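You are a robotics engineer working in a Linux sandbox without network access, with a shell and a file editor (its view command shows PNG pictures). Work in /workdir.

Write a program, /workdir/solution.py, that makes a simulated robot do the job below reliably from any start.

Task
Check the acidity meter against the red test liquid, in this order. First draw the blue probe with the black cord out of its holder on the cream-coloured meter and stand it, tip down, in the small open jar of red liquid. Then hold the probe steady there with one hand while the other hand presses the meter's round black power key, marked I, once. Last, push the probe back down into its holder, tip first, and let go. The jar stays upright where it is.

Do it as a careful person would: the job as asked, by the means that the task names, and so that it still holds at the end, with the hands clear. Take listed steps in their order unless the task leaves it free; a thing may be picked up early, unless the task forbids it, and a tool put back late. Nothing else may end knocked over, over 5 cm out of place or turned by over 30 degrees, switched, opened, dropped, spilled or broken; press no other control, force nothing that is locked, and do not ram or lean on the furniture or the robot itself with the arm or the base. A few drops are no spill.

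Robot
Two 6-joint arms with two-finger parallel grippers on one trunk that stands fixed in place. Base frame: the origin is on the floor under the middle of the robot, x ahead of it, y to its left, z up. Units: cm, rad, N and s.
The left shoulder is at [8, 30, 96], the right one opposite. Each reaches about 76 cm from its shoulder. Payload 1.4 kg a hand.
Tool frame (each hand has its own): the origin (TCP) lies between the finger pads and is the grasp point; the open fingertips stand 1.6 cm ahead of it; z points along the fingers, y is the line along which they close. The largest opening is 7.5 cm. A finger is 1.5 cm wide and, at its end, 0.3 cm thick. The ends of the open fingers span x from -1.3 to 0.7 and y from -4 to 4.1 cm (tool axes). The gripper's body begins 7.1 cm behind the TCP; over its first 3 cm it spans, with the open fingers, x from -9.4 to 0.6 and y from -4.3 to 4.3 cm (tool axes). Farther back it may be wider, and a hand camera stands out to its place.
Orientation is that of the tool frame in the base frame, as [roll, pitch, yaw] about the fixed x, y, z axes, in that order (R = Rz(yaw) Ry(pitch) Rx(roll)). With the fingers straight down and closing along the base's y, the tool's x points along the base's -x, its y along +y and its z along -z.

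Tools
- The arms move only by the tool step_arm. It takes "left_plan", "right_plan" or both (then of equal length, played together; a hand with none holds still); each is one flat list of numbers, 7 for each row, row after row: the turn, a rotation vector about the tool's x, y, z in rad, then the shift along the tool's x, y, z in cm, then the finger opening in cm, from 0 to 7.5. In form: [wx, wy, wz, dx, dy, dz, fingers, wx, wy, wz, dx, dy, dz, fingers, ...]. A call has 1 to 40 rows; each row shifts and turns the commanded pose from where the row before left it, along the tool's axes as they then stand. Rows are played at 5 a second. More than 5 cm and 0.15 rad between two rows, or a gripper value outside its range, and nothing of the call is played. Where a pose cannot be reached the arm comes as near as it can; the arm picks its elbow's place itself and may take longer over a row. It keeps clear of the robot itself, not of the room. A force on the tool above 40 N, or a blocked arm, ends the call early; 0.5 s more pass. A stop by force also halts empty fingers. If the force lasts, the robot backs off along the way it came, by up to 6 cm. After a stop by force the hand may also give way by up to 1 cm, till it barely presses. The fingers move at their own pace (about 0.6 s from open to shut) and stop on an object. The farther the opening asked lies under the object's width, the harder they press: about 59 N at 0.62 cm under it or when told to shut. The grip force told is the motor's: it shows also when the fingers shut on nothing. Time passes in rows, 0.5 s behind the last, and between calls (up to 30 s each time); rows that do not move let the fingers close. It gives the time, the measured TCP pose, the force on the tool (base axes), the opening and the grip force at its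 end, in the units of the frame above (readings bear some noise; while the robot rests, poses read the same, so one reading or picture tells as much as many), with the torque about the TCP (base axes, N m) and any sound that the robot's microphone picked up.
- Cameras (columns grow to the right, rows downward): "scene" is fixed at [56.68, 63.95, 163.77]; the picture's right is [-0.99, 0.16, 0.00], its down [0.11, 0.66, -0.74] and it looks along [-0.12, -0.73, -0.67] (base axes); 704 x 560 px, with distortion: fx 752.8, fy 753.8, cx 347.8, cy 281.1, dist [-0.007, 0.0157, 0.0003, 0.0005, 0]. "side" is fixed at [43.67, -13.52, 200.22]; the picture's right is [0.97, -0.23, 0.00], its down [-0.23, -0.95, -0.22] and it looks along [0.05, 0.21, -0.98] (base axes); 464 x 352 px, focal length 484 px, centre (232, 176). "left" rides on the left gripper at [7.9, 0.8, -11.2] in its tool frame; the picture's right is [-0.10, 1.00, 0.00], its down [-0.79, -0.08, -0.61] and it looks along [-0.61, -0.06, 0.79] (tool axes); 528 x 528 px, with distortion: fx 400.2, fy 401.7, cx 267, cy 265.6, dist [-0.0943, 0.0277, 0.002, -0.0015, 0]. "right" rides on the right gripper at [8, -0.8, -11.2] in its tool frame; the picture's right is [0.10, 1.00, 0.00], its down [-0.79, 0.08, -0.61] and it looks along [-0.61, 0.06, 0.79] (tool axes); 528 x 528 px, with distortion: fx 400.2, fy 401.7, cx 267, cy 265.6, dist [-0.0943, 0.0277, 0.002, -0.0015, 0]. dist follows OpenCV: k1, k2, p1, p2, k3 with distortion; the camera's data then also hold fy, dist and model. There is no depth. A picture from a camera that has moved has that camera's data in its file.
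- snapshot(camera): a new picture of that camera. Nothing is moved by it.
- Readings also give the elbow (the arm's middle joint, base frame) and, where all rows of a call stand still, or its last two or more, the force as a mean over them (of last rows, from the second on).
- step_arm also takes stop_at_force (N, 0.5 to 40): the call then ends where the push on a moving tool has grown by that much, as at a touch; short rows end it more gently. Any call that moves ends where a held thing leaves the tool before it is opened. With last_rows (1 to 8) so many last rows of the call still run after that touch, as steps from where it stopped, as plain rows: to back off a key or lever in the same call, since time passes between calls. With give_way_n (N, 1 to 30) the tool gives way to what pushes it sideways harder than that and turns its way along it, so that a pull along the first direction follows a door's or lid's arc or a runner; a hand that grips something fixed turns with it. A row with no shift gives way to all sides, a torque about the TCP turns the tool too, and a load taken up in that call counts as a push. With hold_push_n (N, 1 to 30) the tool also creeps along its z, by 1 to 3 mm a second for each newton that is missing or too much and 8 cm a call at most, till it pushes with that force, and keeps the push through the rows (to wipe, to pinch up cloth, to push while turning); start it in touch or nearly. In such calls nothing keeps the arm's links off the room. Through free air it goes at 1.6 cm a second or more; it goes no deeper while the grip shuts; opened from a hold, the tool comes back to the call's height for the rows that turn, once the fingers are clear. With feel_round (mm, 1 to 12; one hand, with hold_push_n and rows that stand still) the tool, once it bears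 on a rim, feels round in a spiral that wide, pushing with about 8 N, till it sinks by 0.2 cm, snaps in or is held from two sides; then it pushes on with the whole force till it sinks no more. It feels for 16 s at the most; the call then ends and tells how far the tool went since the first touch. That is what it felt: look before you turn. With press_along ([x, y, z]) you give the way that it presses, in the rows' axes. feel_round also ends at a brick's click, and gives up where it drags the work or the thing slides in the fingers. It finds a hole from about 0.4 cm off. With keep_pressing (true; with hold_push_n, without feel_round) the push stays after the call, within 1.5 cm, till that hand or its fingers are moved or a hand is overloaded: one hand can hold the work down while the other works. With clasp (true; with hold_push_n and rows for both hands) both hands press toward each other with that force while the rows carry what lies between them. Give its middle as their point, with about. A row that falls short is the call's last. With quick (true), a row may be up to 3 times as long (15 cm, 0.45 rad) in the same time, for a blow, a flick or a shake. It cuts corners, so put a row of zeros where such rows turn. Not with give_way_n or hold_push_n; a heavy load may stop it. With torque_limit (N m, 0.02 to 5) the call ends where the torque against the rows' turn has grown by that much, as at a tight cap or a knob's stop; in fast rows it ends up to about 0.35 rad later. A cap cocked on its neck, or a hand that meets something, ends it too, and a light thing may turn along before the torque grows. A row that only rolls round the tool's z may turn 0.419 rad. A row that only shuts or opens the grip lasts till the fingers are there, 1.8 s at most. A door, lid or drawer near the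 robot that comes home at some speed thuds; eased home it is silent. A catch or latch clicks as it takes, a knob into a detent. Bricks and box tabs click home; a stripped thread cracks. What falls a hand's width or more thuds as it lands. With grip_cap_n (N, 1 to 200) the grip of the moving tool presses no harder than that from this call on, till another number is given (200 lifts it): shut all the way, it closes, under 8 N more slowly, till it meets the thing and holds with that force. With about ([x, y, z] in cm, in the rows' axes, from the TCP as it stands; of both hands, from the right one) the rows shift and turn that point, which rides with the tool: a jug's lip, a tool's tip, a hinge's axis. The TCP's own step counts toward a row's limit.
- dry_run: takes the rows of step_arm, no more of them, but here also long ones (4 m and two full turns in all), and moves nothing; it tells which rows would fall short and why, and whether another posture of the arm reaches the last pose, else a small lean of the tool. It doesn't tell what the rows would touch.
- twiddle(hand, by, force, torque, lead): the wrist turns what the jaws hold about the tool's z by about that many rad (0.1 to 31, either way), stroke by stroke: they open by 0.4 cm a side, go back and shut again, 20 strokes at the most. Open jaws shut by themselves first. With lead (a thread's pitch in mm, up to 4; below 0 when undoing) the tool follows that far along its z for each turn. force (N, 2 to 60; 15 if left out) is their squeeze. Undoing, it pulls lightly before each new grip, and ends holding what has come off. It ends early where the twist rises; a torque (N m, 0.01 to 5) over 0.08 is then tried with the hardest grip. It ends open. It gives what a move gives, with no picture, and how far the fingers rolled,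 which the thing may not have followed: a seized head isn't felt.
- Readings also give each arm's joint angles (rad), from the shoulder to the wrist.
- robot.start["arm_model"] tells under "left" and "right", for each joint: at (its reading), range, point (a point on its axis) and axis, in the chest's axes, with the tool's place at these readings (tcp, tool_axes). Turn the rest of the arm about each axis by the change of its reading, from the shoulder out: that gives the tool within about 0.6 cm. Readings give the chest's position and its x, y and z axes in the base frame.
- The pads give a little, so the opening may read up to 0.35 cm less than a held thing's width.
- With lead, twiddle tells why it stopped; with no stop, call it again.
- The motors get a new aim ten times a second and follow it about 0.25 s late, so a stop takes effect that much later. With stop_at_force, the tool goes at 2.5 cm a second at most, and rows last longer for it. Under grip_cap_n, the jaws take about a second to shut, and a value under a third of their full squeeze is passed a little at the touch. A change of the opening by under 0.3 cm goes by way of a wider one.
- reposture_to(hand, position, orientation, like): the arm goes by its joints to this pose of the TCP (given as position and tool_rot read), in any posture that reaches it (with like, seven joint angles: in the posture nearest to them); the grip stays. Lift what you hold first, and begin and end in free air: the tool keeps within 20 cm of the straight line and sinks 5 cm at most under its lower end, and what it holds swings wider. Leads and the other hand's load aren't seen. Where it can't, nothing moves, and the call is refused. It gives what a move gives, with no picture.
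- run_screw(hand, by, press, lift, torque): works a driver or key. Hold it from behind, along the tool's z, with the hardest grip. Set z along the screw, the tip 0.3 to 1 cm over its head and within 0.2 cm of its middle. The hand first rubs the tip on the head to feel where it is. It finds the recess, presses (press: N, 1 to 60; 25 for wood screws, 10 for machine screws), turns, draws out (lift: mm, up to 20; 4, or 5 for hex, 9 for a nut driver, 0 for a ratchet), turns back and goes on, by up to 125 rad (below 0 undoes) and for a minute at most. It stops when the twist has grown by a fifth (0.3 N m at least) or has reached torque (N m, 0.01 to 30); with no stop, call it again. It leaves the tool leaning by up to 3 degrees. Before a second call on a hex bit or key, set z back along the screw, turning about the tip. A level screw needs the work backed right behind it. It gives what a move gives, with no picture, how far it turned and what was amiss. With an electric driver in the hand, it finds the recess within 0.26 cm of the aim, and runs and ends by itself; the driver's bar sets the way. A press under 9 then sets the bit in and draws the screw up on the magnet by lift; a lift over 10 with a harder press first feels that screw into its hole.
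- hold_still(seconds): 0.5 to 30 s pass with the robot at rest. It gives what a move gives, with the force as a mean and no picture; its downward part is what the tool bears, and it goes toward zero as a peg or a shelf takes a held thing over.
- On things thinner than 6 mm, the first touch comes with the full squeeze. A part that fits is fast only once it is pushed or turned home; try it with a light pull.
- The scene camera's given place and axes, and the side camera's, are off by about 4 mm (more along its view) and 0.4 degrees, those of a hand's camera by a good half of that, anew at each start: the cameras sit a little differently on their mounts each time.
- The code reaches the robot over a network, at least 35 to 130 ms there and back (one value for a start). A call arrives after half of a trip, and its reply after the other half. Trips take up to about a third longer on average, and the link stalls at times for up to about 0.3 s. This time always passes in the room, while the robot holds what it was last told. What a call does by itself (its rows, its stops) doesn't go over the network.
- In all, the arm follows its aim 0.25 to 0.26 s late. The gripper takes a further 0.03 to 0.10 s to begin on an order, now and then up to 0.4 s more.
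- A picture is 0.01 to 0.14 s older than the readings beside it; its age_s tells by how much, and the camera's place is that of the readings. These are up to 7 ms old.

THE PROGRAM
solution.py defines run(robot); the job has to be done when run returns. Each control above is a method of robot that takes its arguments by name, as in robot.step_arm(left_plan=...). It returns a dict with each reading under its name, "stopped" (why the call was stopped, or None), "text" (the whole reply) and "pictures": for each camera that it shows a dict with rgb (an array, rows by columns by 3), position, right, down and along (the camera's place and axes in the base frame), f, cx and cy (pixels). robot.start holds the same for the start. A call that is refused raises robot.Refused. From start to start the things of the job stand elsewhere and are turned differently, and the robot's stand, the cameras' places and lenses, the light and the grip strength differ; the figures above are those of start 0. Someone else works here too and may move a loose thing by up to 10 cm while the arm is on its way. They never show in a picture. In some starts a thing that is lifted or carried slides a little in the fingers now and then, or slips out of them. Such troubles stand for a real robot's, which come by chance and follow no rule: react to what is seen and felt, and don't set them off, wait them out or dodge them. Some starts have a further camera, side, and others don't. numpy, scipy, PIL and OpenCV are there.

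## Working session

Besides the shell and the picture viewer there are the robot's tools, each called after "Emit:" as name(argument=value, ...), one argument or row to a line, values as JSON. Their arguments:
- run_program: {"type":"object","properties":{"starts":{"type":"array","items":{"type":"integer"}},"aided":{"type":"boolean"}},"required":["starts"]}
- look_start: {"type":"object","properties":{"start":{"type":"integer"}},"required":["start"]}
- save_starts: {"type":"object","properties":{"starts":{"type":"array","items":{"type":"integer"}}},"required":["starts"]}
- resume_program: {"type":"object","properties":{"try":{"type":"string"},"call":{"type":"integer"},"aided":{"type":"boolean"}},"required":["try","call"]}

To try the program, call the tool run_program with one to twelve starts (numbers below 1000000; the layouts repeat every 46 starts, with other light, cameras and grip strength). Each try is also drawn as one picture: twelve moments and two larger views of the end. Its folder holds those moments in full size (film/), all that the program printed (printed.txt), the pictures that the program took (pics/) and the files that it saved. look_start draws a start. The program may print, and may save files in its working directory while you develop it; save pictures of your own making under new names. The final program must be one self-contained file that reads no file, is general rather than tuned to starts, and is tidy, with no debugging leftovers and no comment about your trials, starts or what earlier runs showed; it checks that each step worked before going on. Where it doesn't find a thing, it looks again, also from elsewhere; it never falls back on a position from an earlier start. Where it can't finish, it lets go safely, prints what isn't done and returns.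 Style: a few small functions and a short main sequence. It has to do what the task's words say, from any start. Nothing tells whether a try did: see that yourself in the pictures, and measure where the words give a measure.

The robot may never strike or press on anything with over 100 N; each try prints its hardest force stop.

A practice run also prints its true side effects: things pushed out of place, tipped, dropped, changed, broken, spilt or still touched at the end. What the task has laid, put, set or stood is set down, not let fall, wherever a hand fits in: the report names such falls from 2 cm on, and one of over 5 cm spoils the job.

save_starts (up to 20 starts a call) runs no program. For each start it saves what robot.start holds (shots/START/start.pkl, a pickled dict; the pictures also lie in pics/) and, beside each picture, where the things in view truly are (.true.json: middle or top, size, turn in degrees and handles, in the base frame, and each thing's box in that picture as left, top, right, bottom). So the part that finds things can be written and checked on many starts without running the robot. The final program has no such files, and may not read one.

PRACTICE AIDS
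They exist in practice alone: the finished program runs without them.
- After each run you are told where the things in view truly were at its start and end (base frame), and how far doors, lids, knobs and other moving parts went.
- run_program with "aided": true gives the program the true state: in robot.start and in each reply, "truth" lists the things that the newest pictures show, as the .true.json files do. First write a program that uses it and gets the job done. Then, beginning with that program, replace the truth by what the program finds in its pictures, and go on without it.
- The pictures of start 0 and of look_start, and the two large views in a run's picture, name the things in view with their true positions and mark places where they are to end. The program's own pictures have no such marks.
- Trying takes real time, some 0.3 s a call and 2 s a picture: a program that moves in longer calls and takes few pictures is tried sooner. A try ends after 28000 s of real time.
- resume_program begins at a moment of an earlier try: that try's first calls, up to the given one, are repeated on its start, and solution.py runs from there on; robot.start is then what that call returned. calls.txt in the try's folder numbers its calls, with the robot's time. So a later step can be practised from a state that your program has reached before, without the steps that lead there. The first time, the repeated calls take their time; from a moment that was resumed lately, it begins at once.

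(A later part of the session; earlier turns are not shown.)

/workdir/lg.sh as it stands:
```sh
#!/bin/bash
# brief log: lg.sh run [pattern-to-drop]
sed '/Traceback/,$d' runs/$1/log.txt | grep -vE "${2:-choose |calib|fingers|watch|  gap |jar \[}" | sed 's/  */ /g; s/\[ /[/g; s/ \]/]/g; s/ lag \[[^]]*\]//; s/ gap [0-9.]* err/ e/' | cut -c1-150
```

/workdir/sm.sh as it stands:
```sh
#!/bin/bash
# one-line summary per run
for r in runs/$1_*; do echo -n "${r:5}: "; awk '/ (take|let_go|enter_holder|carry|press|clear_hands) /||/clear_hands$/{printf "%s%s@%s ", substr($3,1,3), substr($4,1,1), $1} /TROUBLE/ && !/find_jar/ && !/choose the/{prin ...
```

Emit:
run_program(
  starts=[1175,1168,1184,1164,1165,1170,1152,1157,1190,1192,1195,1185],
)

```text
start 1175: the program ran to its end; ended at 386 s after 215 calls; force stops 0; side effects: none; picture: runs/038_start1175/film.png
truly, at the start (base frame, cm): meter probe middle [73.5, -7.4, 98.5], turned -90.0 degrees; red buffer jar middle [51.3, -11.5, 93.7], turned -33.0 degrees; meter power key middle [69.5, -12.5, 93.4], slid to -0.0 (shut 0.0, open 0.2); probe holder top [73.5, -7.4, 90.9], turned -90.0 degrees; yellow buffer jar middle [52.0, 35.0, 93.7], turned -90.0 degrees; red screw cap middle [47.0, 14.0, 90.7], turned -90.0 degrees; yellow screw cap middle [52.0, 35.0, 97.1], turned -90.0 degrees; sample jar middle [50.0, 45.0, 93.7], turned -90.0 degrees; white screw cap middle [50.0, 45.0, 97.1], turned -90.0 degrees; supply power switch middle [64.8, -28.8, 93.5], turned to -12.0 degrees (shut -12.0, open 12.0); thumb nut middle [64.5, 25.0, 93.3], turned -90.0 degrees; current knob middle [64.1, -38.0, 93.6], turned to 0.0 degrees (shut 0.0, open 270.0); thumb nut middle [64.5, 17.0, 93.3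], turned -90.0 degrees; tube clamp lever middle [42.4, -63.5, 101.0], turned to -0.0 degrees (shut 0.0, open 70.0); bench scale tare button middle [66.1, 42.6, 91.9], slid to -0.0 (shut 0.0, open 0.2); salt-crusted titanium electrode middle [67.7, 33.8, 90.0], turned -98.0 degrees
truly, at the end (base frame, cm): meter probe middle [73.4, -7.2, 98.5], turned -100.0 degrees; red buffer jar middle [51.5, -11.6, 93.7], turned -32.0 degrees; meter power key middle [69.5, -12.5, 93.4], slid to -0.0 (shut 0.0, open 0.2); probe holder top [73.5, -7.4, 90.9], turned -90.0 degrees; white screw cap middle [50.0, 45.0, 97.1], turned -90.0 degrees; tube clamp lever middle [42.4, -63.5, 101.0], turned to -0.0 degrees (shut 0.0, open 70.0); yellow screw cap middle [52.0, 35.0, 97.1], turned -90.0 degrees; sample jar middle [50.0, 45.0, 93.7], turned -90.0 degrees; pump direction switch middle [46.3, -64.5, 103.9], turned to 0.0 degrees (shut -25.0, open 25.0); pump inlet tube middle [41.5, -62.2, 93.3]; yellow buffer jar middle [52.0, 35.0, 93.7], turned -90.0 degrees; tube connector middle [39.7, -62.9, 90.7], turned -52.0 degrees; green test lead middle [58.6, -51.7, 109.5]; pump track shoe middle [43.4, -69.5, 99.5], slid to -0.0 (shut 0.0, open 0.6); green crocodile clip middle [48.8, -70.4, 118.7], turned -90.0 degrees; pump rotor middle [43.7, -69.4, 96.2], turned to 0.0 degrees (shut 0.0, open 360.0)
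truly, parts that move: meter power key slides from 0 (shut) to 2 (open) mm: -0 at the start, -0 to 0.7 on the way, -0 at the end; supply power switch turns from -12 (shut) to 12 (open) degrees: -12 at the start, -12 to -12 on the way, -12 at the end; current knob turns from 0 (shut) to 270 (open) degrees: 0 at the start, 0 to 0 on the way, 0 at the end; tube clamp lever turns from 0 (shut) to 70 (open) degrees: -0 at the start, -0 to -0 on the way, -0 at the end; bench scale tare button slides from 0 (shut) to 2 (open) mm: -0 at the start, -0 to -0 on the way, -0 at the end; calibration key slides from 0 (shut) to 2 (open) mm: -0 at the start, -0 to -0 on the way, -0 at the end; dial turns from 0 (shut) to 355 (open) degrees: 0 at the start, 0 to 0 on the way, -0 at the end; output key slides from 0 (shut) to 2 (open) mm: -0 at the start, -0 to -0 on the way, -0 at the end
cleared 215

start 1168: the program ran to its end; ended at 293 s after 175 calls; force stops 0; side effects: none; picture: runs/038_start1168/film.png
truly, at the start (base frame, cm): meter probe middle [68.5, -12.4, 98.5], turned -90.0 degrees; red buffer jar middle [45.6, -16.8, 93.7], turned -116.0 degrees; meter power key middle [64.5, -17.5, 93.4], slid to -0.0 (shut 0.0, open 0.2); probe holder top [68.5, -12.4, 90.9], turned -90.0 degrees; yellow screw cap middle [47.0, 30.0, 97.1], turned -90.0 degrees; white screw cap middle [45.0, 40.0, 97.1], turned -90.0 degrees; yellow buffer jar middle [47.0, 30.0, 93.7], turned -90.0 degrees; sample jar middle [45.0, 40.0, 93.7], turned -90.0 degrees; red screw cap middle [42.0, 9.0, 90.7], turned -90.0 degrees; green test lead middle [53.6, -56.7, 109.5]; thumb nut middle [59.5, 20.0, 93.3], turned -90.0 degrees; bench scale tare button middle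 [61.1, 37.6, 91.9], slid to -0.0 (shut 0.0, open 0.2); peristaltic pump middle [46.4, -72.0, 98.2], turned -73.0 degrees; thumb nut middle [59.5, 12.0, 93.3], turned -90.0 degrees; counter zero key middle [60.0, -44.2, 98.3], slid to -0.0 (shut 0.0, open 0.2); salt-crusted titanium electrode middle [62.7, 28.8, 90.0], turned -98.0 degrees
truly, at the end (base frame, cm): meter probe middle [68.6, -12.3, 98.5], turned -89.0 degrees; red buffer jar middle [45.6, -16.8, 93.7], turned -115.0 degrees; meter power key middle [64.5, -17.5, 93.4], slid to -0.0 (shut 0.0, open 0.2); probe holder top [68.4, -12.4, 90.9], turned -90.0 degrees; white screw cap middle [45.0, 40.0, 97.1], turned -90.0 degrees; sample jar middle [45.0, 40.0, 93.7], turned -90.0 degrees; yellow screw cap middle [47.0, 30.0, 97.1], turned -90.0 degrees; yellow buffer jar middle [47.0, 30.0, 93.7], turned -90.0 degrees; green test lead middle [53.6, -56.7, 109.5]; tube clamp lever middle [37.4, -68.5, 101.0], turned to -0.0 degrees (shut 0.0, open 70.0); pump direction switch middle [41.3, -69.5, 103.9], turned to 0.0 degrees (shut -25.0, open 25.0); pump inlet tube middle [36.5, -67.2, 93.3]; tube connector middle [34.7, -67.9, 90.7], turned -52.0 degrees; counter zero key middle [60.0, -44.2, 98.3], slid to -0.0 (shut 0.0, open 0.2); green banana plug middle [62.7, -40.2, 102.5], turned -90.0 degrees; current knob middle [59.1, -43.0, 93.6], turned to 0.0 degrees (shut 0.0, open 270.0)
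truly, parts that move: meter power key slides from 0 (shut) to 2 (open) mm: -0 at the start, -0 to 0.8 on the way, -0 at the end; bench scale tare button slides from 0 (shut) to 2 (open) mm: -0 at the start, -0 to -0 on the way, -0 at the end; counter zero key slides from 0 (shut) to 2 (open) mm: -0 at the start, -0 to -0 on the way, -0 at the end; current knob turns from 0 (shut) to 270 (open) degrees: 0 at the start, 0 to 0 on the way, 0 at the end; output key slides from 0 (shut) to 2 (open) mm: -0 at the start, -0 to -0 on the way, -0 at the end; supply power switch turns from -12 (shut) to 12 (open) degrees: -12 at the start, -12 to -12 on the way, -12 at the end; calibration key slides from 0 (shut) to 2 (open) mm: -0 at the start, -0 to -0 on the way, -0 at the end; dial turns from 0 (shut) to 355 (open) degrees: 0 at the start, 0 to 0 on the way, 0 at the end
cleared 175

start 1184: the program ran to its end; ended at 271 s after 144 calls; force stops 0; side effects: none; picture: runs/038_start1184/film.png
truly, at the start (base frame, cm): meter probe middle [68.5, -2.4, 98.5], turned -90.0 degrees; red buffer jar middle [54.3, -5.7, 93.7], turned -175.0 degrees; meter power key middle [64.5, -7.5, 93.4], slid to -0.0 (shut 0.0, open 0.2); probe holder top [68.5, -2.4, 90.9], turned -90.0 degrees; tube clamp lever middle [37.4, -58.5, 101.0], turned to -0.0 degrees (shut 0.0, open 70.0); tube connector middle [34.7, -57.9, 90.7], turned -52.0 degrees; white screw cap middle [45.0, 50.0, 97.1], turned -90.0 degrees; pump track shoe middle [38.4, -64.5, 99.5], slid to -0.0 (shut 0.0, open 0.6); sample jar middle [45.0, 50.0, 93.7], turned -90.0 degrees; pump rotor middle [38.7, -64.4, 96.2], turned to 0.0 degrees (shut 0.0, open 360.0); yellow screw cap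 middle [47.0, 40.0, 97.1], turned -90.0 degrees; yellow buffer jar middle [47.0, 40.0, 93.7], turned -90.0 degrees; feed tube middle [32.4, -72.0, 94.7]; pump speed knob middle [43.8, -66.6, 104.1], turned to 135.0 degrees (shut 0.0, open 270.0); peristaltic pump middle [46.4, -62.0, 98.2], turned -73.0 degrees; flow cell middle [40.1, -69.7, 114.3], turned -90.0 degrees
truly, at the end (base frame, cm): meter probe middle [68.4, -2.3, 98.5], turned -92.0 degrees; red buffer jar middle [54.3, -5.7, 93.7], turned -175.0 degrees; meter power key middle [64.5, -7.4, 93.4], slid to -0.0 (shut 0.0, open 0.2); probe holder top [68.5, -2.3, 90.9], turned -90.0 degrees; tube clamp lever middle [37.4, -58.5, 101.0], turned to -0.0 degrees (shut 0.0, open 70.0); pump direction switch middle [41.3, -59.5, 103.9], turned to 0.0 degrees (shut -25.0, open 25.0); yellow screw cap middle [47.0, 40.0, 97.1], turned -90.0 degrees; white screw cap middle [45.0, 50.0, 97.1], turned -90.0 degrees; pump inlet tube middle [36.5, -57.2, 93.3]; green test lead middle [53.6, -46.7, 109.5]; green crocodile clip middle [43.8, -65.4, 118.7], turned -90.0 degrees; yellow buffer jar middle [47.0, 40.0, 93.7], turned -90.0 degrees; sample jar middle [45.0, 50.0, 93.7], turned -90.0 degrees; pump track shoe middle [38.4, -64.5, 99.5], slid to -0.0 (shut 0.0, open 0.6); tube connector middle [34.7, -57.9, 90.7], turned -52.0 degrees; flow cell middle [40.1, -69.7, 114.3], turned -90.0 degrees
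truly, parts that move: meter power key slides from 0 (shut) to 2 (open) mm: -0 at the start, -0 to 0.7 on the way, -0 at the end; tube clamp lever turns from 0 (shut) to 70 (open) degrees: -0 at the start, -0 to -0 on the way, -0 at the end; pump track shoe slides from 0 (shut) to 6 (open) mm: -0 at the start, -0 to -0 on the way, -0 at the end; pump rotor turns from 0 (shut) to 360 (open) degrees: 0 at the start, 0 to 0 on the way, 0 at the end; pump speed knob turns from 0 (shut) to 270 (open) degrees: 135 at the start, 135 to 135 on the way, 135 at the end; calibration key slides from 0 (shut) to 2 (open) mm: -0 at the start, -0 to -0 on the way, -0 at the end; dial turns from 0 (shut) to 355 (open) degrees: 0 at the start, 0 to 0 on the way, 0 at the end; supply power switch turns from -12 (shut) to 12 (open) degrees: -12 at the start, -12 to -12 on the way, -12 at the end
no side
cleared 144

start 1164: the program ran to its end; ended at 272 s after 164 calls; force stops 0; side effects: none; picture: runs/038_start1164/film.png
truly, at the start (base frame, cm): meter probe middle [68.5, -2.4, 98.5], turned -90.0 degrees; red buffer jar middle [53.9, -5.7, 93.7], turned 132.0 degrees; meter power key middle [64.5, -7.5, 93.4], slid to -0.0 (shut 0.0, open 0.2); probe holder top [68.5, -2.4, 90.9], turned -90.0 degrees; tube clamp lever middle [37.4, -58.5, 101.0], turned to -0.0 degrees (shut 0.0, open 70.0); red screw cap middle [42.0, 19.0, 90.7], turned -90.0 degrees; yellow screw cap middle [47.0, 40.0, 97.1], turned -90.0 degrees; tube connector middle [34.7, -57.9, 90.7], turned -52.0 degrees; yellow buffer jar middle [47.0, 40.0, 93.7], turned -90.0 degrees; white screw cap middle [45.0, 50.0, 97.1], turned -90.0 degrees; sample jar middle [45.0, 50.0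, 93.7], turned -90.0 degrees; pump speed knob middle [43.8, -66.6, 104.1], turned to 135.0 degrees (shut 0.0, open 270.0); peristaltic pump middle [46.4, -62.0, 98.2], turned -73.0 degrees; feed tube middle [32.4, -72.0, 94.7]; green test lead middle [53.6, -46.7, 109.5]; thumb nut middle [59.5, 30.0, 93.3], turned -90.0 degrees
truly, at the end (base frame, cm): meter probe middle [68.6, -1.9, 98.5], turned -89.0 degrees; red buffer jar middle [53.9, -5.7, 93.7], turned 133.0 degrees; meter power key middle [64.6, -7.2, 93.4], slid to -0.0 (shut 0.0, open 0.2); probe holder top [68.7, -2.1, 90.9], turned -91.0 degrees; tube clamp lever middle [37.4, -58.5, 101.0], turned to -0.0 degrees (shut 0.0, open 70.0); yellow screw cap middle [47.0, 40.0, 97.1], turned -90.0 degrees; white screw cap middle [45.0, 50.0, 97.1], turned -90.0 degrees; pump inlet tube middle [36.5, -57.2, 93.3]; green test lead middle [53.6, -46.7, 109.5]; yellow buffer jar middle [47.0, 40.0, 93.7], turned -90.0 degrees; tube connector middle [34.7, -57.9, 90.7], turned -52.0 degrees; sample jar middle [45.0, 50.0, 93.7], turned -90.0 degrees; pump track shoe middle [38.4, -64.5, 99.5], slid to -0.0 (shut 0.0, open 0.6); pump rotor middle [38.7, -64.4, 96.2], turned to 0.0 degrees (shut 0.0, open 360.0); flow cell middle [40.1, -69.7, 114.3], turned -90.0 degrees; pump speed knob middle [43.8, -66.6, 104.1], turned to 135.0 degrees (shut 0.0, open 270.0)
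truly, parts that move: meter power key slides from 0 (shut) to 2 (open) mm: -0 at the start, -0 to 0.8 on the way, -0 at the end; tube clamp lever turns from 0 (shut) to 70 (open) degrees: -0 at the start, -0 to -0 on the way, -0 at the end; pump speed knob turns from 0 (shut) to 270 (open) degrees: 135 at the start, 135 to 135 on the way, 135 at the end; calibration key slides from 0 (shut) to 2 (open) mm: -0 at the start, -0 to -0 on the way, -0 at the end; dial turns from 0 (shut) to 355 (open) degrees: 0 at the start, 0 to 0 on the way, 0 at the end; supply power switch turns from -12 (shut) to 12 (open) degrees: -12 at the start, -12 to -12 on the way, -12 at the end; output key slides from 0 (shut) to 2 (open) mm: -0 at the start, -0 to -0 on the way, -0 at the end; counter zero key slides from 0 (shut) to 2 (open) mm: -0 at the start, -0 to -0 on the way, -0 at the end
cleared 164

start 1165: the program ran to its end; ended at 272 s after 164 calls; force stops 0; side effects: none; picture: runs/038_start1165/film.png
truly, at the start (base frame, cm): meter probe middle [68.5, -12.4, 98.5], turned -90.0 degrees; red buffer jar middle [40.0, -13.8, 93.7], turned 42.0 degrees; meter power key middle [64.5, -17.5, 93.4], slid to -0.0 (shut 0.0, open 0.2); probe holder top [68.5, -12.4, 90.9], turned -90.0 degrees; yellow screw cap middle [47.0, 30.0, 97.1], turned -90.0 degrees; white screw cap middle [45.0, 40.0, 97.1], turned -90.0 degrees; yellow buffer jar middle [47.0, 30.0, 93.7], turned -90.0 degrees; sample jar middle [45.0, 40.0, 93.7], turned -90.0 degrees; tube clamp lever middle [37.4, -68.5, 101.0], turned to -0.0 degrees (shut 0.0, open 70.0); pump inlet tube middle [36.5, -67.2, 93.3]; red screw cap middle [42.0, 9.0, 90.7], turned -90.0 degrees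; tube connector middle [34.7, -67.9, 90.7], turned -52.0 degrees; green test lead middle [53.6, -56.7, 109.5]; thumb nut middle [59.5, 20.0, 93.3], turned -90.0 degrees; bench scale tare button middle [61.1, 37.6, 91.9], slid to -0.0 (shut 0.0, open 0.2); peristaltic pump middle [46.4, -72.0, 98.2], turned -73.0 degrees
truly, at the end (base frame, cm): meter probe middle [68.5, -12.3, 98.5], turned -86.0 degrees; red buffer jar middle [40.0, -13.8, 93.7], turned 42.0 degrees; meter power key middle [64.5, -17.4, 93.4], slid to -0.0 (shut 0.0, open 0.2); probe holder top [68.5, -12.3, 90.9], turned -90.0 degrees; white screw cap middle [45.0, 40.0, 97.1], turned -90.0 degrees; sample jar middle [45.0, 40.0, 93.7], turned -90.0 degrees; yellow screw cap middle [47.0, 30.0, 97.1], turned -90.0 degrees; yellow buffer jar middle [47.0, 30.0, 93.7], turned -90.0 degrees; green test lead middle [53.6, -56.7, 109.5]; tube clamp lever middle [37.4, -68.5, 101.0], turned to -0.0 degrees (shut 0.0, open 70.0); pump direction switch middle [41.3, -69.5, 103.9], turned to 0.0 degrees (shut -25.0, open 25.0); pump inlet tube middle [36.5, -67.2, 93.3]; tube connector middle [34.7, -67.9, 90.7], turned -52.0 degrees; counter zero key middle [60.0, -44.2, 98.3], slid to -0.0 (shut 0.0, open 0.2); green banana plug middle [62.7, -40.2, 102.5], turned -90.0 degrees; current knob middle [59.1, -43.0, 93.6], turned to 0.0 degrees (shut 0.0, open 270.0)
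truly, parts that move: meter power key slides from 0 (shut) to 2 (open) mm: -0 at the start, -0 to 0.7 on the way, -0 at the end; tube clamp lever turns from 0 (shut) to 70 (open) degrees: -0 at the start, -0 to -0 on the way, -0 at the end; bench scale tare button slides from 0 (shut) to 2 (open) mm: -0 at the start, -0 to -0 on the way, -0 at the end; counter zero key slides from 0 (shut) to 2 (open) mm: -0 at the start, -0 to -0 on the way, -0 at the end; current knob turns from 0 (shut) to 270 (open) degrees: 0 at the start, 0 to 0 on the way, 0 at the end; output key slides from 0 (shut) to 2 (open) mm: -0 at the start, -0 to -0 on the way, -0 at the end; calibration key slides from 0 (shut) to 2 (open) mm: -0 at the start, -0 to -0 on the way, -0 at the end; dial turns from 0 (shut) to 355 (open) degrees: 0 at the start, 0 to 0 on the way, -0 at the end
cleared 164

start 1170: the program ran to its end; ended at 312 s after 192 calls; force stops 0; side effects: none; picture: runs/038_start1170/film.png
truly, at the start (base frame, cm): meter probe middle [68.5, -2.4, 98.5], turned -90.0 degrees; red buffer jar middle [43.9, -3.7, 93.7], turned -119.0 degrees; meter power key middle [64.5, -7.5, 93.4], slid to -0.0 (shut 0.0, open 0.2); probe holder top [68.5, -2.4, 90.9], turned -90.0 degrees; tube clamp lever middle [37.4, -58.5, 101.0], turned to -0.0 degrees (shut 0.0, open 70.0); pump inlet tube middle [36.5, -57.2, 93.3]; yellow screw cap middle [47.0, 40.0, 97.1], turned -90.0 degrees; red screw cap middle [42.0, 19.0, 90.7], turned -90.0 degrees; tube connector middle [34.7, -57.9, 90.7], turned -52.0 degrees; yellow buffer jar middle [47.0, 40.0, 93.7], turned -90.0 degrees; pump direction switch middle [41.3, -59.5, 103.9], turned to 0.0 degrees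 (shut -25.0, open 25.0); pump rotor middle [38.7, -64.4, 96.2], turned to 0.0 degrees (shut 0.0, open 360.0); white screw cap middle [45.0, 50.0, 97.1], turned -90.0 degrees; sample jar middle [45.0, 50.0, 93.7], turned -90.0 degrees; peristaltic pump middle [46.4, -62.0, 98.2], turned -73.0 degrees; feed tube middle [32.4, -72.0, 94.7]
truly, at the end (base frame, cm): meter probe middle [68.4, -2.2, 98.5], turned -88.0 degrees; red buffer jar middle [43.8, -3.7, 93.7], turned -118.0 degrees; meter power key middle [64.6, -7.4, 93.4], slid to -0.0 (shut 0.0, open 0.2); probe holder top [68.6, -2.3, 90.9], turned -91.0 degrees; tube clamp lever middle [37.4, -58.5, 101.0], turned to -0.0 degrees (shut 0.0, open 70.0); pump direction switch middle [41.3, -59.5, 103.9], turned to 0.0 degrees (shut -25.0, open 25.0); yellow screw cap middle [47.0, 40.0, 97.1], turned -90.0 degrees; white screw cap middle [45.0, 50.0, 97.1], turned -90.0 degrees; pump inlet tube middle [36.5, -57.2, 93.3]; green test lead middle [53.6, -46.7, 109.5]; yellow buffer jar middle [47.0, 40.0, 93.7], turned -90.0 degrees; sample jar middle [45.0, 50.0, 93.7], turned -90.0 degrees; tube connector middle [34.7, -57.9, 90.7], turned -52.0 degrees; pump track shoe middle [38.4, -64.5, 99.5], slid to -0.0 (shut 0.0, open 0.6); pump rotor middle [38.7, -64.4, 96.2], turned to 0.0 degrees (shut 0.0, open 360.0); flow cell middle [40.1, -69.7, 114.3], turned -90.0 degrees
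truly, parts that move: meter power key slides from 0 (shut) to 2 (open) mm: -0 at the start, -0 to 0.7 on the way, -0 at the end; tube clamp lever turns from 0 (shut) to 70 (open) degrees: -0 at the start, -0 to -0 on the way, -0 at the end; pump direction switch turns from -25 (shut) to 25 (open) degrees: 0 at the start, 0 to 0 on the way, 0 at the end; pump rotor turns from 0 (shut) to 360 (open) degrees: 0 at the start, 0 to 0 on the way, 0 at the end; calibration key slides from 0 (shut) to 2 (open) mm: -0 at the start, -0 to -0 on the way, -0 at the end; dial turns from 0 (shut) to 355 (open) degrees: 0 at the start, 0 to 0 on the way, -0 at the end; supply power switch turns from -12 (shut) to 12 (open) degrees: -12 at the start, -12 to -12 on the way, -12 at the end; output key slides from 0 (shut) to 2 (open) mm: -0 at the start, -0 to -0 on the way, -0 at the end
cleared 192

start 1152: the program ran to its end; ended at 373 s after 194 calls; force stops 0; side effects: none; picture: runs/038_start1152/film.png
truly, at the start (base frame, cm): meter probe middle [68.5, -12.4, 98.5], turned -90.0 degrees; red buffer jar middle [46.8, -10.6, 93.7], turned 31.0 degrees; meter power key middle [64.5, -17.5, 93.4], slid to -0.0 (shut 0.0, open 0.2); probe holder top [68.5, -12.4, 90.9], turned -90.0 degrees; yellow screw cap middle [47.0, 30.0, 97.1], turned -90.0 degrees; white screw cap middle [45.0, 40.0, 97.1], turned -90.0 degrees; yellow buffer jar middle [47.0, 30.0, 93.7], turned -90.0 degrees; sample jar middle [45.0, 40.0, 93.7], turned -90.0 degrees; tube clamp lever middle [37.4, -68.5, 101.0], turned to -0.0 degrees (shut 0.0, open 70.0); pump inlet tube middle [36.5, -67.2, 93.3]; red screw cap middle [42.0, 9.0, 90.7], turned -90.0 degrees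; pump direction switch middle [41.3, -69.5, 103.9], turned to 0.0 degrees (shut -25.0, open 25.0); green test lead middle [53.6, -56.7, 109.5]; thumb nut middle [59.5, 20.0, 93.3], turned -90.0 degrees; bench scale tare button middle [61.1, 37.6, 91.9], slid to -0.0 (shut 0.0, open 0.2); peristaltic pump middle [46.4, -72.0, 98.2], turned -73.0 degrees
truly, at the end (base frame, cm): meter probe middle [68.6, -12.3, 98.5], turned -111.0 degrees; red buffer jar middle [46.8, -10.6, 93.7], turned 31.0 degrees; meter power key middle [64.5, -17.4, 93.4], slid to -0.0 (shut 0.0, open 0.2); probe holder top [68.5, -12.3, 90.9], turned -90.0 degrees; white screw cap middle [45.0, 40.0, 97.1], turned -90.0 degrees; sample jar middle [45.0, 40.0, 93.7], turned -90.0 degrees; yellow screw cap middle [47.0, 30.0, 97.1], turned -90.0 degrees; green test lead middle [53.6, -56.7, 109.5]; yellow buffer jar middle [47.0, 30.0, 93.7], turned -90.0 degrees; tube clamp lever middle [37.4, -68.5, 101.0], turned to -0.0 degrees (shut 0.0, open 70.0); pump direction switch middle [41.3, -69.5, 103.9], turned to 0.0 degrees (shut -25.0, open 25.0); pump inlet tube middle [36.5, -67.2, 93.3]; tube connector middle [34.7, -67.9, 90.7], turned -52.0 degrees; counter zero key middle [60.0, -44.2, 98.3], slid to -0.0 (shut 0.0, open 0.2); green banana plug middle [62.7, -40.2, 102.5], turned -90.0 degrees; current knob middle [59.1, -43.0, 93.6], turned to 0.0 degrees (shut 0.0, open 270.0)
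truly, parts that move: meter power key slides from 0 (shut) to 2 (open) mm: -0 at the start, -0 to 0.7 on the way, -0 at the end; tube clamp lever turns from 0 (shut) to 70 (open) degrees: -0 at the start, -0 to -0 on the way, -0 at the end; pump direction switch turns from -25 (shut) to 25 (open) degrees: 0 at the start, 0 to 0 on the way, 0 at the end; bench scale tare button slides from 0 (shut) to 2 (open) mm: -0 at the start, -0 to -0 on the way, -0 at the end; counter zero key slides from 0 (shut) to 2 (open) mm: -0 at the start, -0 to -0 on the way, -0 at the end; current knob turns from 0 (shut) to 270 (open) degrees: 0 at the start, 0 to 0 on the way, 0 at the end; output key slides from 0 (shut) to 2 (open) mm: -0 at the start, -0 to -0 on the way, -0 at the end; supply power switch turns from -12 (shut) to 12 (open) degrees: -12 at the start, -12 to -12 on the way, -12 at the end
no side
cleared 194

start 1157: the program ran to its end; ended at 390 s after 201 calls; force stops 0; side effects: none; picture: runs/038_start1157/film.png
truly, at the start (base frame, cm): meter probe middle [78.5, -2.4, 98.5], turned -90.0 degrees; red buffer jar middle [49.3, 6.2, 93.7], turned 41.0 degrees; meter power key middle [74.5, -7.5, 93.4], slid to -0.0 (shut 0.0, open 0.2); probe holder top [78.5, -2.4, 90.9], turned -90.0 degrees; red screw cap middle [52.0, 19.0, 90.7], turned -90.0 degrees; yellow buffer jar middle [57.0, 40.0, 93.7], turned -90.0 degrees; yellow screw cap middle [57.0, 40.0, 97.1], turned -90.0 degrees; sample jar middle [55.0, 50.0, 93.7], turned -90.0 degrees; white screw cap middle [55.0, 50.0, 97.1], turned -90.0 degrees; current knob middle [69.1, -33.0, 93.6], turned to 0.0 degrees (shut 0.0, open 270.0); thumb nut middle [69.5, 30.0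, 93.3], turned -90.0 degrees; output key middle [70.0, -27.4, 93.6], slid to -0.0 (shut 0.0, open 0.2); supply power switch middle [69.8, -23.8, 93.5], turned to -12.0 degrees (shut -12.0, open 12.0); thumb nut middle [69.5, 22.0, 93.3], turned -90.0 degrees; counter zero key middle [70.0, -34.2, 98.3], slid to -0.0 (shut 0.0, open 0.2); green test lead middle [63.6, -46.7, 109.5]
truly, at the end (base frame, cm): meter probe middle [78.5, -2.5, 98.5], turned -120.0 degrees; red buffer jar middle [49.3, 6.2, 93.7], turned 41.0 degrees; meter power key middle [74.5, -7.5, 93.4], slid to -0.0 (shut 0.0, open 0.2); probe holder top [78.4, -2.3, 90.9], turned -89.0 degrees; tube clamp lever middle [47.4, -58.5, 101.0], turned to -0.0 degrees (shut 0.0, open 70.0); pump inlet tube middle [46.5, -57.2, 93.3]; tube connector middle [44.7, -57.9, 90.7], turned -52.0 degrees; white screw cap middle [55.0, 50.0, 97.1], turned -90.0 degrees; pump track shoe middle [48.4, -64.5, 99.5], slid to -0.0 (shut 0.0, open 0.6); yellow screw cap middle [57.0, 40.0, 97.1], turned -90.0 degrees; pump rotor middle [48.7, -64.4, 96.2], turned to 0.0 degrees (shut 0.0, open 360.0); sample jar middle [55.0, 50.0, 93.7], turned -90.0 degrees; green crocodile clip middle [53.8, -65.4, 118.7], turned -90.0 degrees; yellow buffer jar middle [57.0, 40.0, 93.7], turned -90.0 degrees; flow cell middle [50.1, -69.7, 114.3], turned -90.0 degrees; green test lead middle [63.6, -46.7, 109.5]
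truly, parts that move: meter power key slides from 0 (shut) to 2 (open) mm: -0 at the start, -0 to 0.6 on the way, -0 at the end; current knob turns from 0 (shut) to 270 (open) degrees: 0 at the start, 0 to 0 on the way, 0 at the end; output key slides from 0 (shut) to 2 (open) mm: -0 at the start, -0 to -0 on the way, -0 at the end; supply power switch turns from -12 (shut) to 12 (open) degrees: -12 at the start, -12 to -12 on the way, -12 at the end; counter zero key slides from 0 (shut) to 2 (open) mm: -0 at the start, -0 to -0 on the way, -0 at the end; pump speed knob turns from 0 (shut) to 270 (open) degrees: 135 at the start, 135 to 135 on the way, 135 at the end; tube clamp lever turns from 0 (shut) to 70 (open) degrees: -0 at the start, -0 to -0 on the way, -0 at the end; calibration key slides from 0 (shut) to 2 (open) mm: -0 at the start, -0 to -0 on the way, -0 at the end
no side
cleared 201

start 1190: the program ran to its end; ended at 392 s after 226 calls; force stops 0; side effects: none; picture: runs/038_start1190/film.png
truly, at the start (base frame, cm): meter probe middle [73.5, -7.4, 98.5], turned -90.0 degrees; red buffer jar middle [40.1, -6.5, 93.7], turned -23.0 degrees; meter power key middle [69.5, -12.5, 93.4], slid to -0.0 (shut 0.0, open 0.2); probe holder top [73.5, -7.4, 90.9], turned -90.0 degrees; yellow buffer jar middle [52.0, 35.0, 93.7], turned -90.0 degrees; red screw cap middle [47.0, 14.0, 90.7], turned -90.0 degrees; yellow screw cap middle [52.0, 35.0, 97.1], turned -90.0 degrees; sample jar middle [50.0, 45.0, 93.7], turned -90.0 degrees; white screw cap middle [50.0, 45.0, 97.1], turned -90.0 degrees; supply power switch middle [64.8, -28.8, 93.5], turned to -12.0 degrees (shut -12.0, open 12.0); current knob middle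 [64.1, -38.0, 93.6], turned to 0.0 degrees (shut 0.0, open 270.0); thumb nut middle [64.5, 25.0, 93.3], turned -90.0 degrees; output key middle [65.0, -32.4, 93.6], slid to -0.0 (shut 0.0, open 0.2); thumb nut middle [64.5, 17.0, 93.3], turned -90.0 degrees; counter zero key middle [65.0, -39.2, 98.3], slid to -0.0 (shut 0.0, open 0.2); tube clamp lever middle [42.4, -63.5, 101.0], turned to -0.0 degrees (shut 0.0, open 70.0)
truly, at the end (base frame, cm): meter probe middle [73.9, -7.2, 98.5], turned -105.0 degrees; red buffer jar middle [40.3, -6.5, 93.7], turned -23.0 degrees; meter power key middle [69.6, -12.2, 93.4], slid to -0.0 (shut 0.0, open 0.2); probe holder top [73.7, -7.2, 90.9], turned -91.0 degrees; white screw cap middle [50.0, 45.0, 97.1], turned -90.0 degrees; tube clamp lever middle [42.4, -63.5, 101.0], turned to -0.0 degrees (shut 0.0, open 70.0); yellow screw cap middle [52.0, 35.0, 97.1], turned -90.0 degrees; sample jar middle [50.0, 45.0, 93.7], turned -90.0 degrees; pump direction switch middle [46.3, -64.5, 103.9], turned to 0.0 degrees (shut -25.0, open 25.0); pump inlet tube middle [41.5, -62.2, 93.3]; yellow buffer jar middle [52.0, 35.0, 93.7], turned -90.0 degrees; tube connector middle [39.7, -62.9, 90.7], turned -52.0 degrees; green test lead middle [58.6, -51.7, 109.5]; pump track shoe middle [43.4, -69.5, 99.5], slid to -0.0 (shut 0.0, open 0.6); green crocodile clip middle [48.8, -70.4, 118.7], turned -90.0 degrees; pump rotor middle [43.7, -69.4, 96.2], turned to 0.0 degrees (shut 0.0, open 360.0)
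truly, parts that move: meter power key slides from 0 (shut) to 2 (open) mm: -0 at the start, -0 to 0.6 on the way, -0 at the end; supply power switch turns from -12 (shut) to 12 (open) degrees: -12 at the start, -12 to -12 on the way, -12 at the end; current knob turns from 0 (shut) to 270 (open) degrees: 0 at the start, 0 to 0 on the way, 0 at the end; output key slides from 0 (shut) to 2 (open) mm: -0 at the start, -0 to -0 on the way, -0 at the end; counter zero key slides from 0 (shut) to 2 (open) mm: -0 at the start, -0 to -0 on the way, -0 at the end; tube clamp lever turns from 0 (shut) to 70 (open) degrees: -0 at the start, -0 to -0 on the way, -0 at the end; pump direction switch turns from -25 (shut) to 25 (open) degrees: 0 at the start, 0 to 0 on the way, 0 at the end; pump speed knob turns from 0 (shut) to 270 (open) degrees: 135 at the start, 135 to 135 on the way, 135 at the end
cleared 226

start 1192: the program ran to its end; ended at 432 s after 213 calls; force stops 0; side effects: none; picture: runs/038_start1192/film.png
truly, at the start (base frame, cm): meter probe middle [73.5, -7.4, 98.5], turned -90.0 degrees; red buffer jar middle [58.9, 7.3, 93.7], turned 64.0 degrees; meter power key middle [69.5, -12.5, 93.4], slid to -0.0 (shut 0.0, open 0.2); probe holder top [73.5, -7.4, 90.9], turned -90.0 degrees; yellow buffer jar middle [52.0, 35.0, 93.7], turned -90.0 degrees; red screw cap middle [47.0, 14.0, 90.7], turned -90.0 degrees; yellow screw cap middle [52.0, 35.0, 97.1], turned -90.0 degrees; sample jar middle [50.0, 45.0, 93.7], turned -90.0 degrees; white screw cap middle [50.0, 45.0, 97.1], turned -90.0 degrees; thumb nut middle [64.5, 25.0, 93.3], turned -90.0 degrees; supply power switch middle [64.8, -28.8, 93.5], turned to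 -12.0 degrees (shut -12.0, open 12.0); current knob middle [64.1, -38.0, 93.6], turned to 0.0 degrees (shut 0.0, open 270.0); output key middle [65.0, -32.4, 93.6], slid to -0.0 (shut 0.0, open 0.2); thumb nut middle [64.5, 17.0, 93.3], turned -90.0 degrees; counter zero key middle [65.0, -39.2, 98.3], slid to -0.0 (shut 0.0, open 0.2); bench scale tare button middle [66.1, 42.6, 91.9], slid to -0.0 (shut 0.0, open 0.2)
truly, at the end (base frame, cm): meter probe middle [73.5, -7.4, 98.5], turned -141.0 degrees; red buffer jar middle [59.1, 7.2, 93.7], turned 66.0 degrees; meter power key middle [69.5, -12.5, 93.4], slid to -0.0 (shut 0.0, open 0.2); probe holder top [73.5, -7.4, 90.9], turned -90.0 degrees; white screw cap middle [50.0, 45.0, 97.1], turned -90.0 degrees; tube clamp lever middle [42.4, -63.5, 101.0], turned to -0.0 degrees (shut 0.0, open 70.0); yellow screw cap middle [52.0, 35.0, 97.1], turned -90.0 degrees; sample jar middle [50.0, 45.0, 93.7], turned -90.0 degrees; pump direction switch middle [46.3, -64.5, 103.9], turned to 0.0 degrees (shut -25.0, open 25.0); yellow buffer jar middle [52.0, 35.0, 93.7], turned -90.0 degrees; pump inlet tube middle [41.5, -62.2, 93.3]; tube connector middle [39.7, -62.9, 90.7], turned -52.0 degrees; green test lead middle [58.6, -51.7, 109.5]; pump track shoe middle [43.4, -69.5, 99.5], slid to -0.0 (shut 0.0, open 0.6); green crocodile clip middle [48.8, -70.4, 118.7], turned -90.0 degrees; pump rotor middle [43.7, -69.4, 96.2], turned to 0.0 degrees (shut 0.0, open 360.0)
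truly, parts that move: meter power key slides from 0 (shut) to 2 (open) mm: -0 at the start, -0 to 0.7 on the way, -0 at the end; supply power switch turns from -12 (shut) to 12 (open) degrees: -12 at the start, -12 to -12 on the way, -12 at the end; current knob turns from 0 (shut) to 270 (open) degrees: 0 at the start, 0 to 0 on the way, 0 at the end; output key slides from 0 (shut) to 2 (open) mm: -0 at the start, -0 to -0 on the way, -0 at the end; counter zero key slides from 0 (shut) to 2 (open) mm: -0 at the start, -0 to -0 on the way, -0 at the end; bench scale tare button slides from 0 (shut) to 2 (open) mm: -0 at the start, -0 to -0 on the way, -0 at the end; calibration key slides from 0 (shut) to 2 (open) mm: -0 at the start, -0 to -0 on the way, -0 at the end; pump speed knob turns from 0 (shut) to 270 (open) degrees: 135 at the start, 135 to 135 on the way, 135 at the end
no side
cleared 128 cleared 213

start 1195: the program ran to its end; ended at 388 s after 217 calls; force stops 0; side effects: none; picture: runs/038_start1195/film.png
truly, at the start (base frame, cm): meter probe middle [73.5, -7.4, 98.5], turned -90.0 degrees; red buffer jar middle [50.5, 4.4, 93.7], turned -61.0 degrees; meter power key middle [69.5, -12.5, 93.4], slid to -0.0 (shut 0.0, open 0.2); probe holder top [73.5, -7.4, 90.9], turned -90.0 degrees; yellow buffer jar middle [52.0, 35.0, 93.7], turned -90.0 degrees; red screw cap middle [47.0, 14.0, 90.7], turned -90.0 degrees; yellow screw cap middle [52.0, 35.0, 97.1], turned -90.0 degrees; sample jar middle [50.0, 45.0, 93.7], turned -90.0 degrees; white screw cap middle [50.0, 45.0, 97.1], turned -90.0 degrees; supply power switch middle [64.8, -28.8, 93.5], turned to -12.0 degrees (shut -12.0, open 12.0); thumb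 nut middle [64.5, 25.0, 93.3], turned -90.0 degrees; current knob middle [64.1, -38.0, 93.6], turned to 0.0 degrees (shut 0.0, open 270.0); thumb nut middle [64.5, 17.0, 93.3], turned -90.0 degrees; tube clamp lever middle [42.4, -63.5, 101.0], turned to -0.0 degrees (shut 0.0, open 70.0); salt-crusted titanium electrode middle [67.7, 33.8, 90.0], turned -98.0 degrees; stained titanium electrode middle [66.6, 21.0, 92.2], turned -90.0 degrees
truly, at the end (base frame, cm): meter probe middle [73.3, -7.6, 98.5], turned -117.0 degrees; red buffer jar middle [50.5, 4.4, 93.7], turned -62.0 degrees; meter power key middle [69.5, -12.5, 93.4], slid to -0.0 (shut 0.0, open 0.2); probe holder top [73.5, -7.4, 90.9], turned -90.0 degrees; white screw cap middle [50.0, 45.0, 97.1], turned -90.0 degrees; yellow screw cap middle [52.0, 35.0, 97.1], turned -90.0 degrees; tube clamp lever middle [42.4, -63.5, 101.0], turned to -0.0 degrees (shut 0.0, open 70.0); sample jar middle [50.0, 45.0, 93.7], turned -90.0 degrees; yellow buffer jar middle [52.0, 35.0, 93.7], turned -90.0 degrees; pump direction switch middle [46.3, -64.5, 103.9], turned to 0.0 degrees (shut -25.0, open 25.0); pump inlet tube middle [41.5, -62.2, 93.3]; tube connector middle [39.7, -62.9, 90.7], turned -52.0 degrees; green test lead middle [58.6, -51.7, 109.5]; pump track shoe middle [43.4, -69.5, 99.5], slid to -0.0 (shut 0.0, open 0.6); green crocodile clip middle [48.8, -70.4, 118.7], turned -90.0 degrees; pump rotor middle [43.7, -69.4, 96.2], turned to 0.0 degrees (shut 0.0, open 360.0)
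truly, parts that move: meter power key slides from 0 (shut) to 2 (open) mm: -0 at the start, -0 to 0.6 on the way, -0 at the end; supply power switch turns from -12 (shut) to 12 (open) degrees: -12 at the start, -12 to -12 on the way, -12 at the end; current knob turns from 0 (shut) to 270 (open) degrees: 0 at the start, 0 to 0 on the way, 0 at the end; tube clamp lever turns from 0 (shut) to 70 (open) degrees: -0 at the start, -0 to -0 on the way, -0 at the end; calibration key slides from 0 (shut) to 2 (open) mm: -0 at the start, -0 to -0 on the way, -0 at the end; pump speed knob turns from 0 (shut) to 270 (open) degrees: 135 at the start, 135 to 135 on the way, 135 at the end; dial turns from 0 (shut) to 355 (open) degrees: 0 at the start, 0 to 0 on the way, -0 at the end; output key slides from 0 (shut) to 2 (open) mm: -0 at the start, -0 to -0 on the way, -0 at the end
cleared 217

start 1185: the program ran to its end; ended at 386 s after 194 calls; force stops 0; side effects: none; picture: runs/038_start1185/film.png
truly, at the start (base frame, cm): meter probe middle [73.5, -7.4, 98.5], turned -90.0 degrees; red buffer jar middle [58.6, -7.8, 93.7], turned -105.0 degrees; meter power key middle [69.5, -12.5, 93.4], slid to -0.0 (shut 0.0, open 0.2); probe holder top [73.5, -7.4, 90.9], turned -90.0 degrees; yellow buffer jar middle [52.0, 35.0, 93.7], turned -90.0 degrees; red screw cap middle [47.0, 14.0, 90.7], turned -90.0 degrees; yellow screw cap middle [52.0, 35.0, 97.1], turned -90.0 degrees; sample jar middle [50.0, 45.0, 93.7], turned -90.0 degrees; white screw cap middle [50.0, 45.0, 97.1], turned -90.0 degrees; supply power switch middle [64.8, -28.8, 93.5], turned to -12.0 degrees (shut -12.0, open 12.0); thumb nut middle [64.5, 25.0, 93.3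], turned -90.0 degrees; current knob middle [64.1, -38.0, 93.6], turned to 0.0 degrees (shut 0.0, open 270.0); output key middle [65.0, -32.4, 93.6], slid to -0.0 (shut 0.0, open 0.2); thumb nut middle [64.5, 17.0, 93.3], turned -90.0 degrees; bench scale tare button middle [66.1, 42.6, 91.9], slid to -0.0 (shut 0.0, open 0.2); salt-crusted titanium electrode middle [67.7, 33.8, 90.0], turned -98.0 degrees
truly, at the end (base frame, cm): meter probe middle [73.3, -7.3, 98.5], turned -108.0 degrees; red buffer jar middle [58.6, -7.8, 93.7], turned -105.0 degrees; meter power key middle [69.6, -12.4, 93.4], slid to -0.0 (shut 0.0, open 0.2); probe holder top [73.5, -7.3, 90.9], turned -90.0 degrees; white screw cap middle [50.0, 45.0, 97.1], turned -90.0 degrees; yellow screw cap middle [52.0, 35.0, 97.1], turned -90.0 degrees; tube clamp lever middle [42.4, -63.5, 101.0], turned to -0.0 degrees (shut 0.0, open 70.0); sample jar middle [50.0, 45.0, 93.7], turned -90.0 degrees; pump direction switch middle [46.3, -64.5, 103.9], turned to 0.0 degrees (shut -25.0, open 25.0); yellow buffer jar middle [52.0, 35.0, 93.7], turned -90.0 degrees; pump inlet tube middle [41.5, -62.2, 93.3]; green test lead middle [58.6, -51.7, 109.5]; tube connector middle [39.7, -62.9, 90.7], turned -52.0 degrees; pump track shoe middle [43.4, -69.5, 99.5], slid to -0.0 (shut 0.0, open 0.6); green crocodile clip middle [48.8, -70.4, 118.7], turned -90.0 degrees; pump rotor middle [43.7, -69.4, 96.2], turned to 0.0 degrees (shut 0.0, open 360.0)
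truly, parts that move: meter power key slides from 0 (shut) to 2 (open) mm: -0 at the start, -0 to 0.7 on the way, -0 at the end; supply power switch turns from -12 (shut) to 12 (open) degrees: -12 at the start, -12 to -12 on the way, -12 at the end; current knob turns from 0 (shut) to 270 (open) degrees: 0 at the start, 0 to 0 on the way, 0 at the end; output key slides from 0 (shut) to 2 (open) mm: -0 at the start, -0 to -0 on the way, -0 at the end; bench scale tare button slides from 0 (shut) to 2 (open) mm: -0 at the start, -0 to -0 on the way, -0 at the end; calibration key slides from 0 (shut) to 2 (open) mm: -0 at the start, -0 to -0 on the way, -0 at the end; dial turns from 0 (shut) to 355 (open) degrees: 0 at the start, 0 to 0 on the way, -0 at the end; counter zero key slides from 0 (shut) to 2 (open) mm: -0 at the start, -0 to -0 on the way, -0 at the end
no side
cleared 194
```

```bash
cd /workdir; ./sm.sh 038 | cut -c1-200; ./lg.sh 038_start1192 'calib|fingers|  gap |jar \[|steer|ink 0' | sed -n '/put_back/,/fetch/p' | head -40;  ./lg.sh 038_start1152 'choose |calib|fingers|  gap |jar \[|steer|ink 0|follow|watch' | head -50
```

```text
038_start1152: takr@23 carr@45 letr@67 takl@72 prer@93 letl@123 takr@128 carr@151 entr@154 letr@186 cle@191 elbow 0 meter [-0.010.070.]0.2
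038_start1157: takr@23 carr@46 letr@67 takl@72 prer@96 letl@129 takr@134 carr@161 entr@164 letr@192 cle@197 elbow 0 meter [-0.060.110.]0.4
038_start1164: takl@24 carl@45 prer@73 carl@118 entl@121 letl@154 cle@160 elbow 0 meter [0.120.240.]-0.3
038_start1165: takl@24 carl@43 prer@75 carl@117 entl@120 letl@152 cle@159 elbow 0 meter [0.020.07-0.]
038_start1168: takl@24 carl@44 prer@79 carl@122 entl@125 letl@164 cle@170 elbow 0 meter [-0.010.01-0.]0.2
038_start1170: takl@24 carl@50 letl@76 TEXl@77 takl@83 prer@111 carl@147 entl@150 letl@180 cle@186 elbow 0 meter [0.070.050.]-0.0
038_start1175: takr@24 carr@44 letr@67 takl@73 prer@101 letl@134 takr@140 carr@170 entr@173 letr@205 cle@211 elbow 0 meter 
038_start1184: takl@18 carl@35 prer@65 carl@104 entl@107 letl@136 cle@141 elbow 0 meter [0.020.10.]-0.1
038_start1185: takr@18 carr@36 letr@58 takl@63 prer@85 letl@119 takr@124 carr@153 entr@156 letr@186 cle@191 elbow 0 meter [0.040.07-0.]
038_start1190: takr@24 carr@44 letr@71 TEXr@72 takl@78 prer@103 letl@138 takr@144 carr@173 entr@177 letr@215 cle@221 elbow 0 meter [0.210.180.]-0.7
038_start1192: takr@18 carr@36 letr@54 takl@59 prer@81 letl@115 takr@120 cle@125 takl@128 letl@147 takr@152 carr@177 entr@180 letr@205 cle@210 elbow 0 meter 
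038_start1195: takr@24 carr@42 letr@66 takl@72 prer@99 letl@131 takr@137 carr@166 entr@169 letr@207 cle@213 elbow 0 meter [-0.050.05-0.]-0.1
113 222 put_back
113 222 watch right
113 222 choose r [0.29 -0.08 2.02 0.02 0.02] cost 5.3 gap 5.2 spare 5.3
114 226 follow r [-24.11 4.27 16.07] [53. 43. 1.] el 1.16 e [0.07 -0.03 -0.53]
115 228 let_go left
116 230 choose l [0.] cost 0.0 gap 3.9 spare 15.6
117 235 follow l [-20.4 17.31 14.1] [-24. 14. -0.] el 2.01 e [-0.02 -0.04 -0.36]
120 235 meter? 0.5 False [0.61]
120 235 probe [-14.75 14.79 7.99] tip [-14.85 14.8 0.49] tilt 0.7 [0.52 0.56 0.] 
120 235 fetch
128 257 put_back
128 257 hold_in_jar left
128 257 take left
128 257 watch right
128 257 choose r [0.33 -0.06 0.18 0.02 0.03] cost 0.3 gap 10.9 spare 3.2
129 264 follow r [-22.54 5.4 16.18] [55. 44. 1.] el 0.94 e [0.22 0.05 0.06]
132 266 jar? [-14.6 14.86] [0.56 0.19] 
132 266 probe [-14.75 14.77 7.9] tip [-14.76 14.96 0.4] tilt 1.5 [0.56 0.65] 
133 269 choose l [-0.17 -0.03 0.02] cost 0.1 gap 3.4 spare 14.4
134 277 follow l [-19.81 17.89 13.87] [-33. 8. 1.] el 2.1 e [-0.1 0.02 -0.1]
137 277 TROUBLE find_jar the jar is not to be seen [0. 0.28 0.]
137 277 probe [-14.75 14.79 7.85] tip [-14.88 14.82 0.35] tilt 1.0 [0.46 0.54 0.] 
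137 277 choose l [-0.1 -0.02 -0.01] cost 0.1 gap 3.2 spare 14.3
138 283 follow l [-14.73 14.84 13.08] [-30. 8. -0.] el 1.85 e [-0.06 0.07 0.13]
139 286 choose l [-0.2 0.] cost 0.1 gap 3.4 spare 10.3
140 291 follow l [-15.03 15.05 1.29] [-35. 11. -0.] el 1.74 e [-0.15 -0.04 -0.43]
140 291 settle_in_jar left
141 292 follow l [-15.02 15.01 0.64] [-35. 11. -0.] el 1.76 e [-0.12 -0.06 -0.27]
146 295 jar? [-14.62 14.99] [0. 0.28 0.5] 
146 295 probe [-14.44 14.72 7.84] tip [-14.87 14.98 0.36] tilt 3.8 [0.4 0.58 0.] 
146 295 held [-0.06 -0.02 12.65] pitch 8 gap 1.44
146 295 watch right
146 295 choose r [0.29 -0.03 2.04 -0.02 0.04] cost 5.3 gap 5.2 spare 3.1
147 298 follow r [-23.7 4.25 16.7] [51. 47. -0.] el 0.95 e [-0.16 -0.15 -0.37]
147 298 let_go left
148 300 choose l [0.] cost 0.0 gap 3.9 spare 15.3
149 304 follow l [-19.87 18.49 13.82] [-35. 12. -1.] el 2.03 e [-0.06 -0.05 -0.44]
152 304 jar? [-14.61 14.96] [0. 0.44 0.28] 
152 304 probe [0.94 1.1 8.39] tip [1.41 1.65 0.92] tilt 5.6 [0.27 0. 0.] 
152 304 probe [-15.93 15.35 7.76] tip [-13.82 14.45 0.62] tilt 17.8 [0.46 0.54 0.] 
 0 0 survey
 2 0 TROUBLE find_jar the jar is not to be seen [0.17]
 5 8 TROUBLE find_jar the jar is not to be seen [0.]
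 9 16 jar? [-21.81 1.71] [0.86 0.89] 
 12 23 TROUBLE find_jar the jar is not to be seen [0. 0.]
 15 27 TROUBLE find_jar the jar is not to be seen [0. 0.]
 22 46 meter? 0.5 False [0.34]
 23 51 measure
 23 51 fetch
 23 51 choose_carrier
 23 51 take right
 26 59 TROUBLE find_jar the jar is not to be seen [0. 0.03]
 26 59 probe [-0.07 0.02 8.49] tip [-0.04 -0.02 0.99] tilt 0.4 [0.42 0.46] 
 31 70 probe [-0.32 0.29 8.43] tip [-0.32 0.33 0.93] tilt 0.3 [0.35 0.38 0.] 
 33 79 lift_out right
 40 92 probe [-0.05 -0.04 16.34] tip [-0.16 -0.08 8.84] tilt 1.0 [0.38 1. 0.77] 
 40 92 held [-0.37 0.07 13.74] pitch 10 gap 1.44
 45 96 probe [-0.31 -0.14 18.07] tip [-0.26 -0.14 10.57] tilt 0.4 [0.38 0.94 0.75] 
 45 96 held [-0.36 0.07 13.74] pitch 10 gap 1.44
 45 96 stand_in_jar right
 45 96 carry right
 48 117 line_up right
 51 117 probe [-22.29 1.66 17.68] tip [-22.44 1.54 10.18] tilt 1.5 [0.35 0.94 0.71] 
 51 117 held [-0.28 -0. 14.01] pitch 10 gap 1.44
 59 126 probe [-21.67 1.95 17.02] tip [-21.84 1.79 9.53] tilt 1.8 [0.4 0.96 0.71] 
 59 126 held [-0.24 -0.03 13.84] pitch 10 gap 1.44
 59 126 settle_in_jar right
 67 140 probe [-20.93 2.24 7.98] tip [-21.33 2.12 0.49] tilt 3.2 [0.33 0.69 0.38] 
 67 140 held [-0.24 -0. 13.75] pitch 10 gap 1.44
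 67 140 let_go right
 72 148 probe [-21.2 2.06 7.97] tip [-21.3 2.13 0.47] tilt 0.9 [0.44 0.71 0.44] 
 72 148 hold_in_jar left
 72 148 take left
 76 156 probe [-20.88 2.21 7.84] tip [-21.02 2.13 0.34] tilt 1.2 [0.65 0.06] 
 81 165 probe [-21.15 1.91 7.7] tip [-21.22 1.95 0.2] tilt 0.6 [0.48 0.62 0.06] 
 84 182 settle_in_jar left
 89 185 probe [-21.88 1.71 8.18] tip [-22.21 2.06 0.69] tilt 3.7 [0.42 0.67 0.12] 
 89 185 held [0.2 -0.01 12.19] pitch 8 gap 1.44
 89 185 press_key right
 90 189 hover right
 93 195 press right
112 213 TEXT heard: click
115 215 ink 1 key 0
117 220 hover right
120 222 METER [0.08 0.03 0.] -0.2
120 222 ink 1 key 0
121 229 put_back
123 237 let_go left
128 244 probe [-21.69 1.79 7.88] tip [-21.86 2.02 0.38] tilt 2.2 [0.5 0.6 0.] 
128 244 fetch
```

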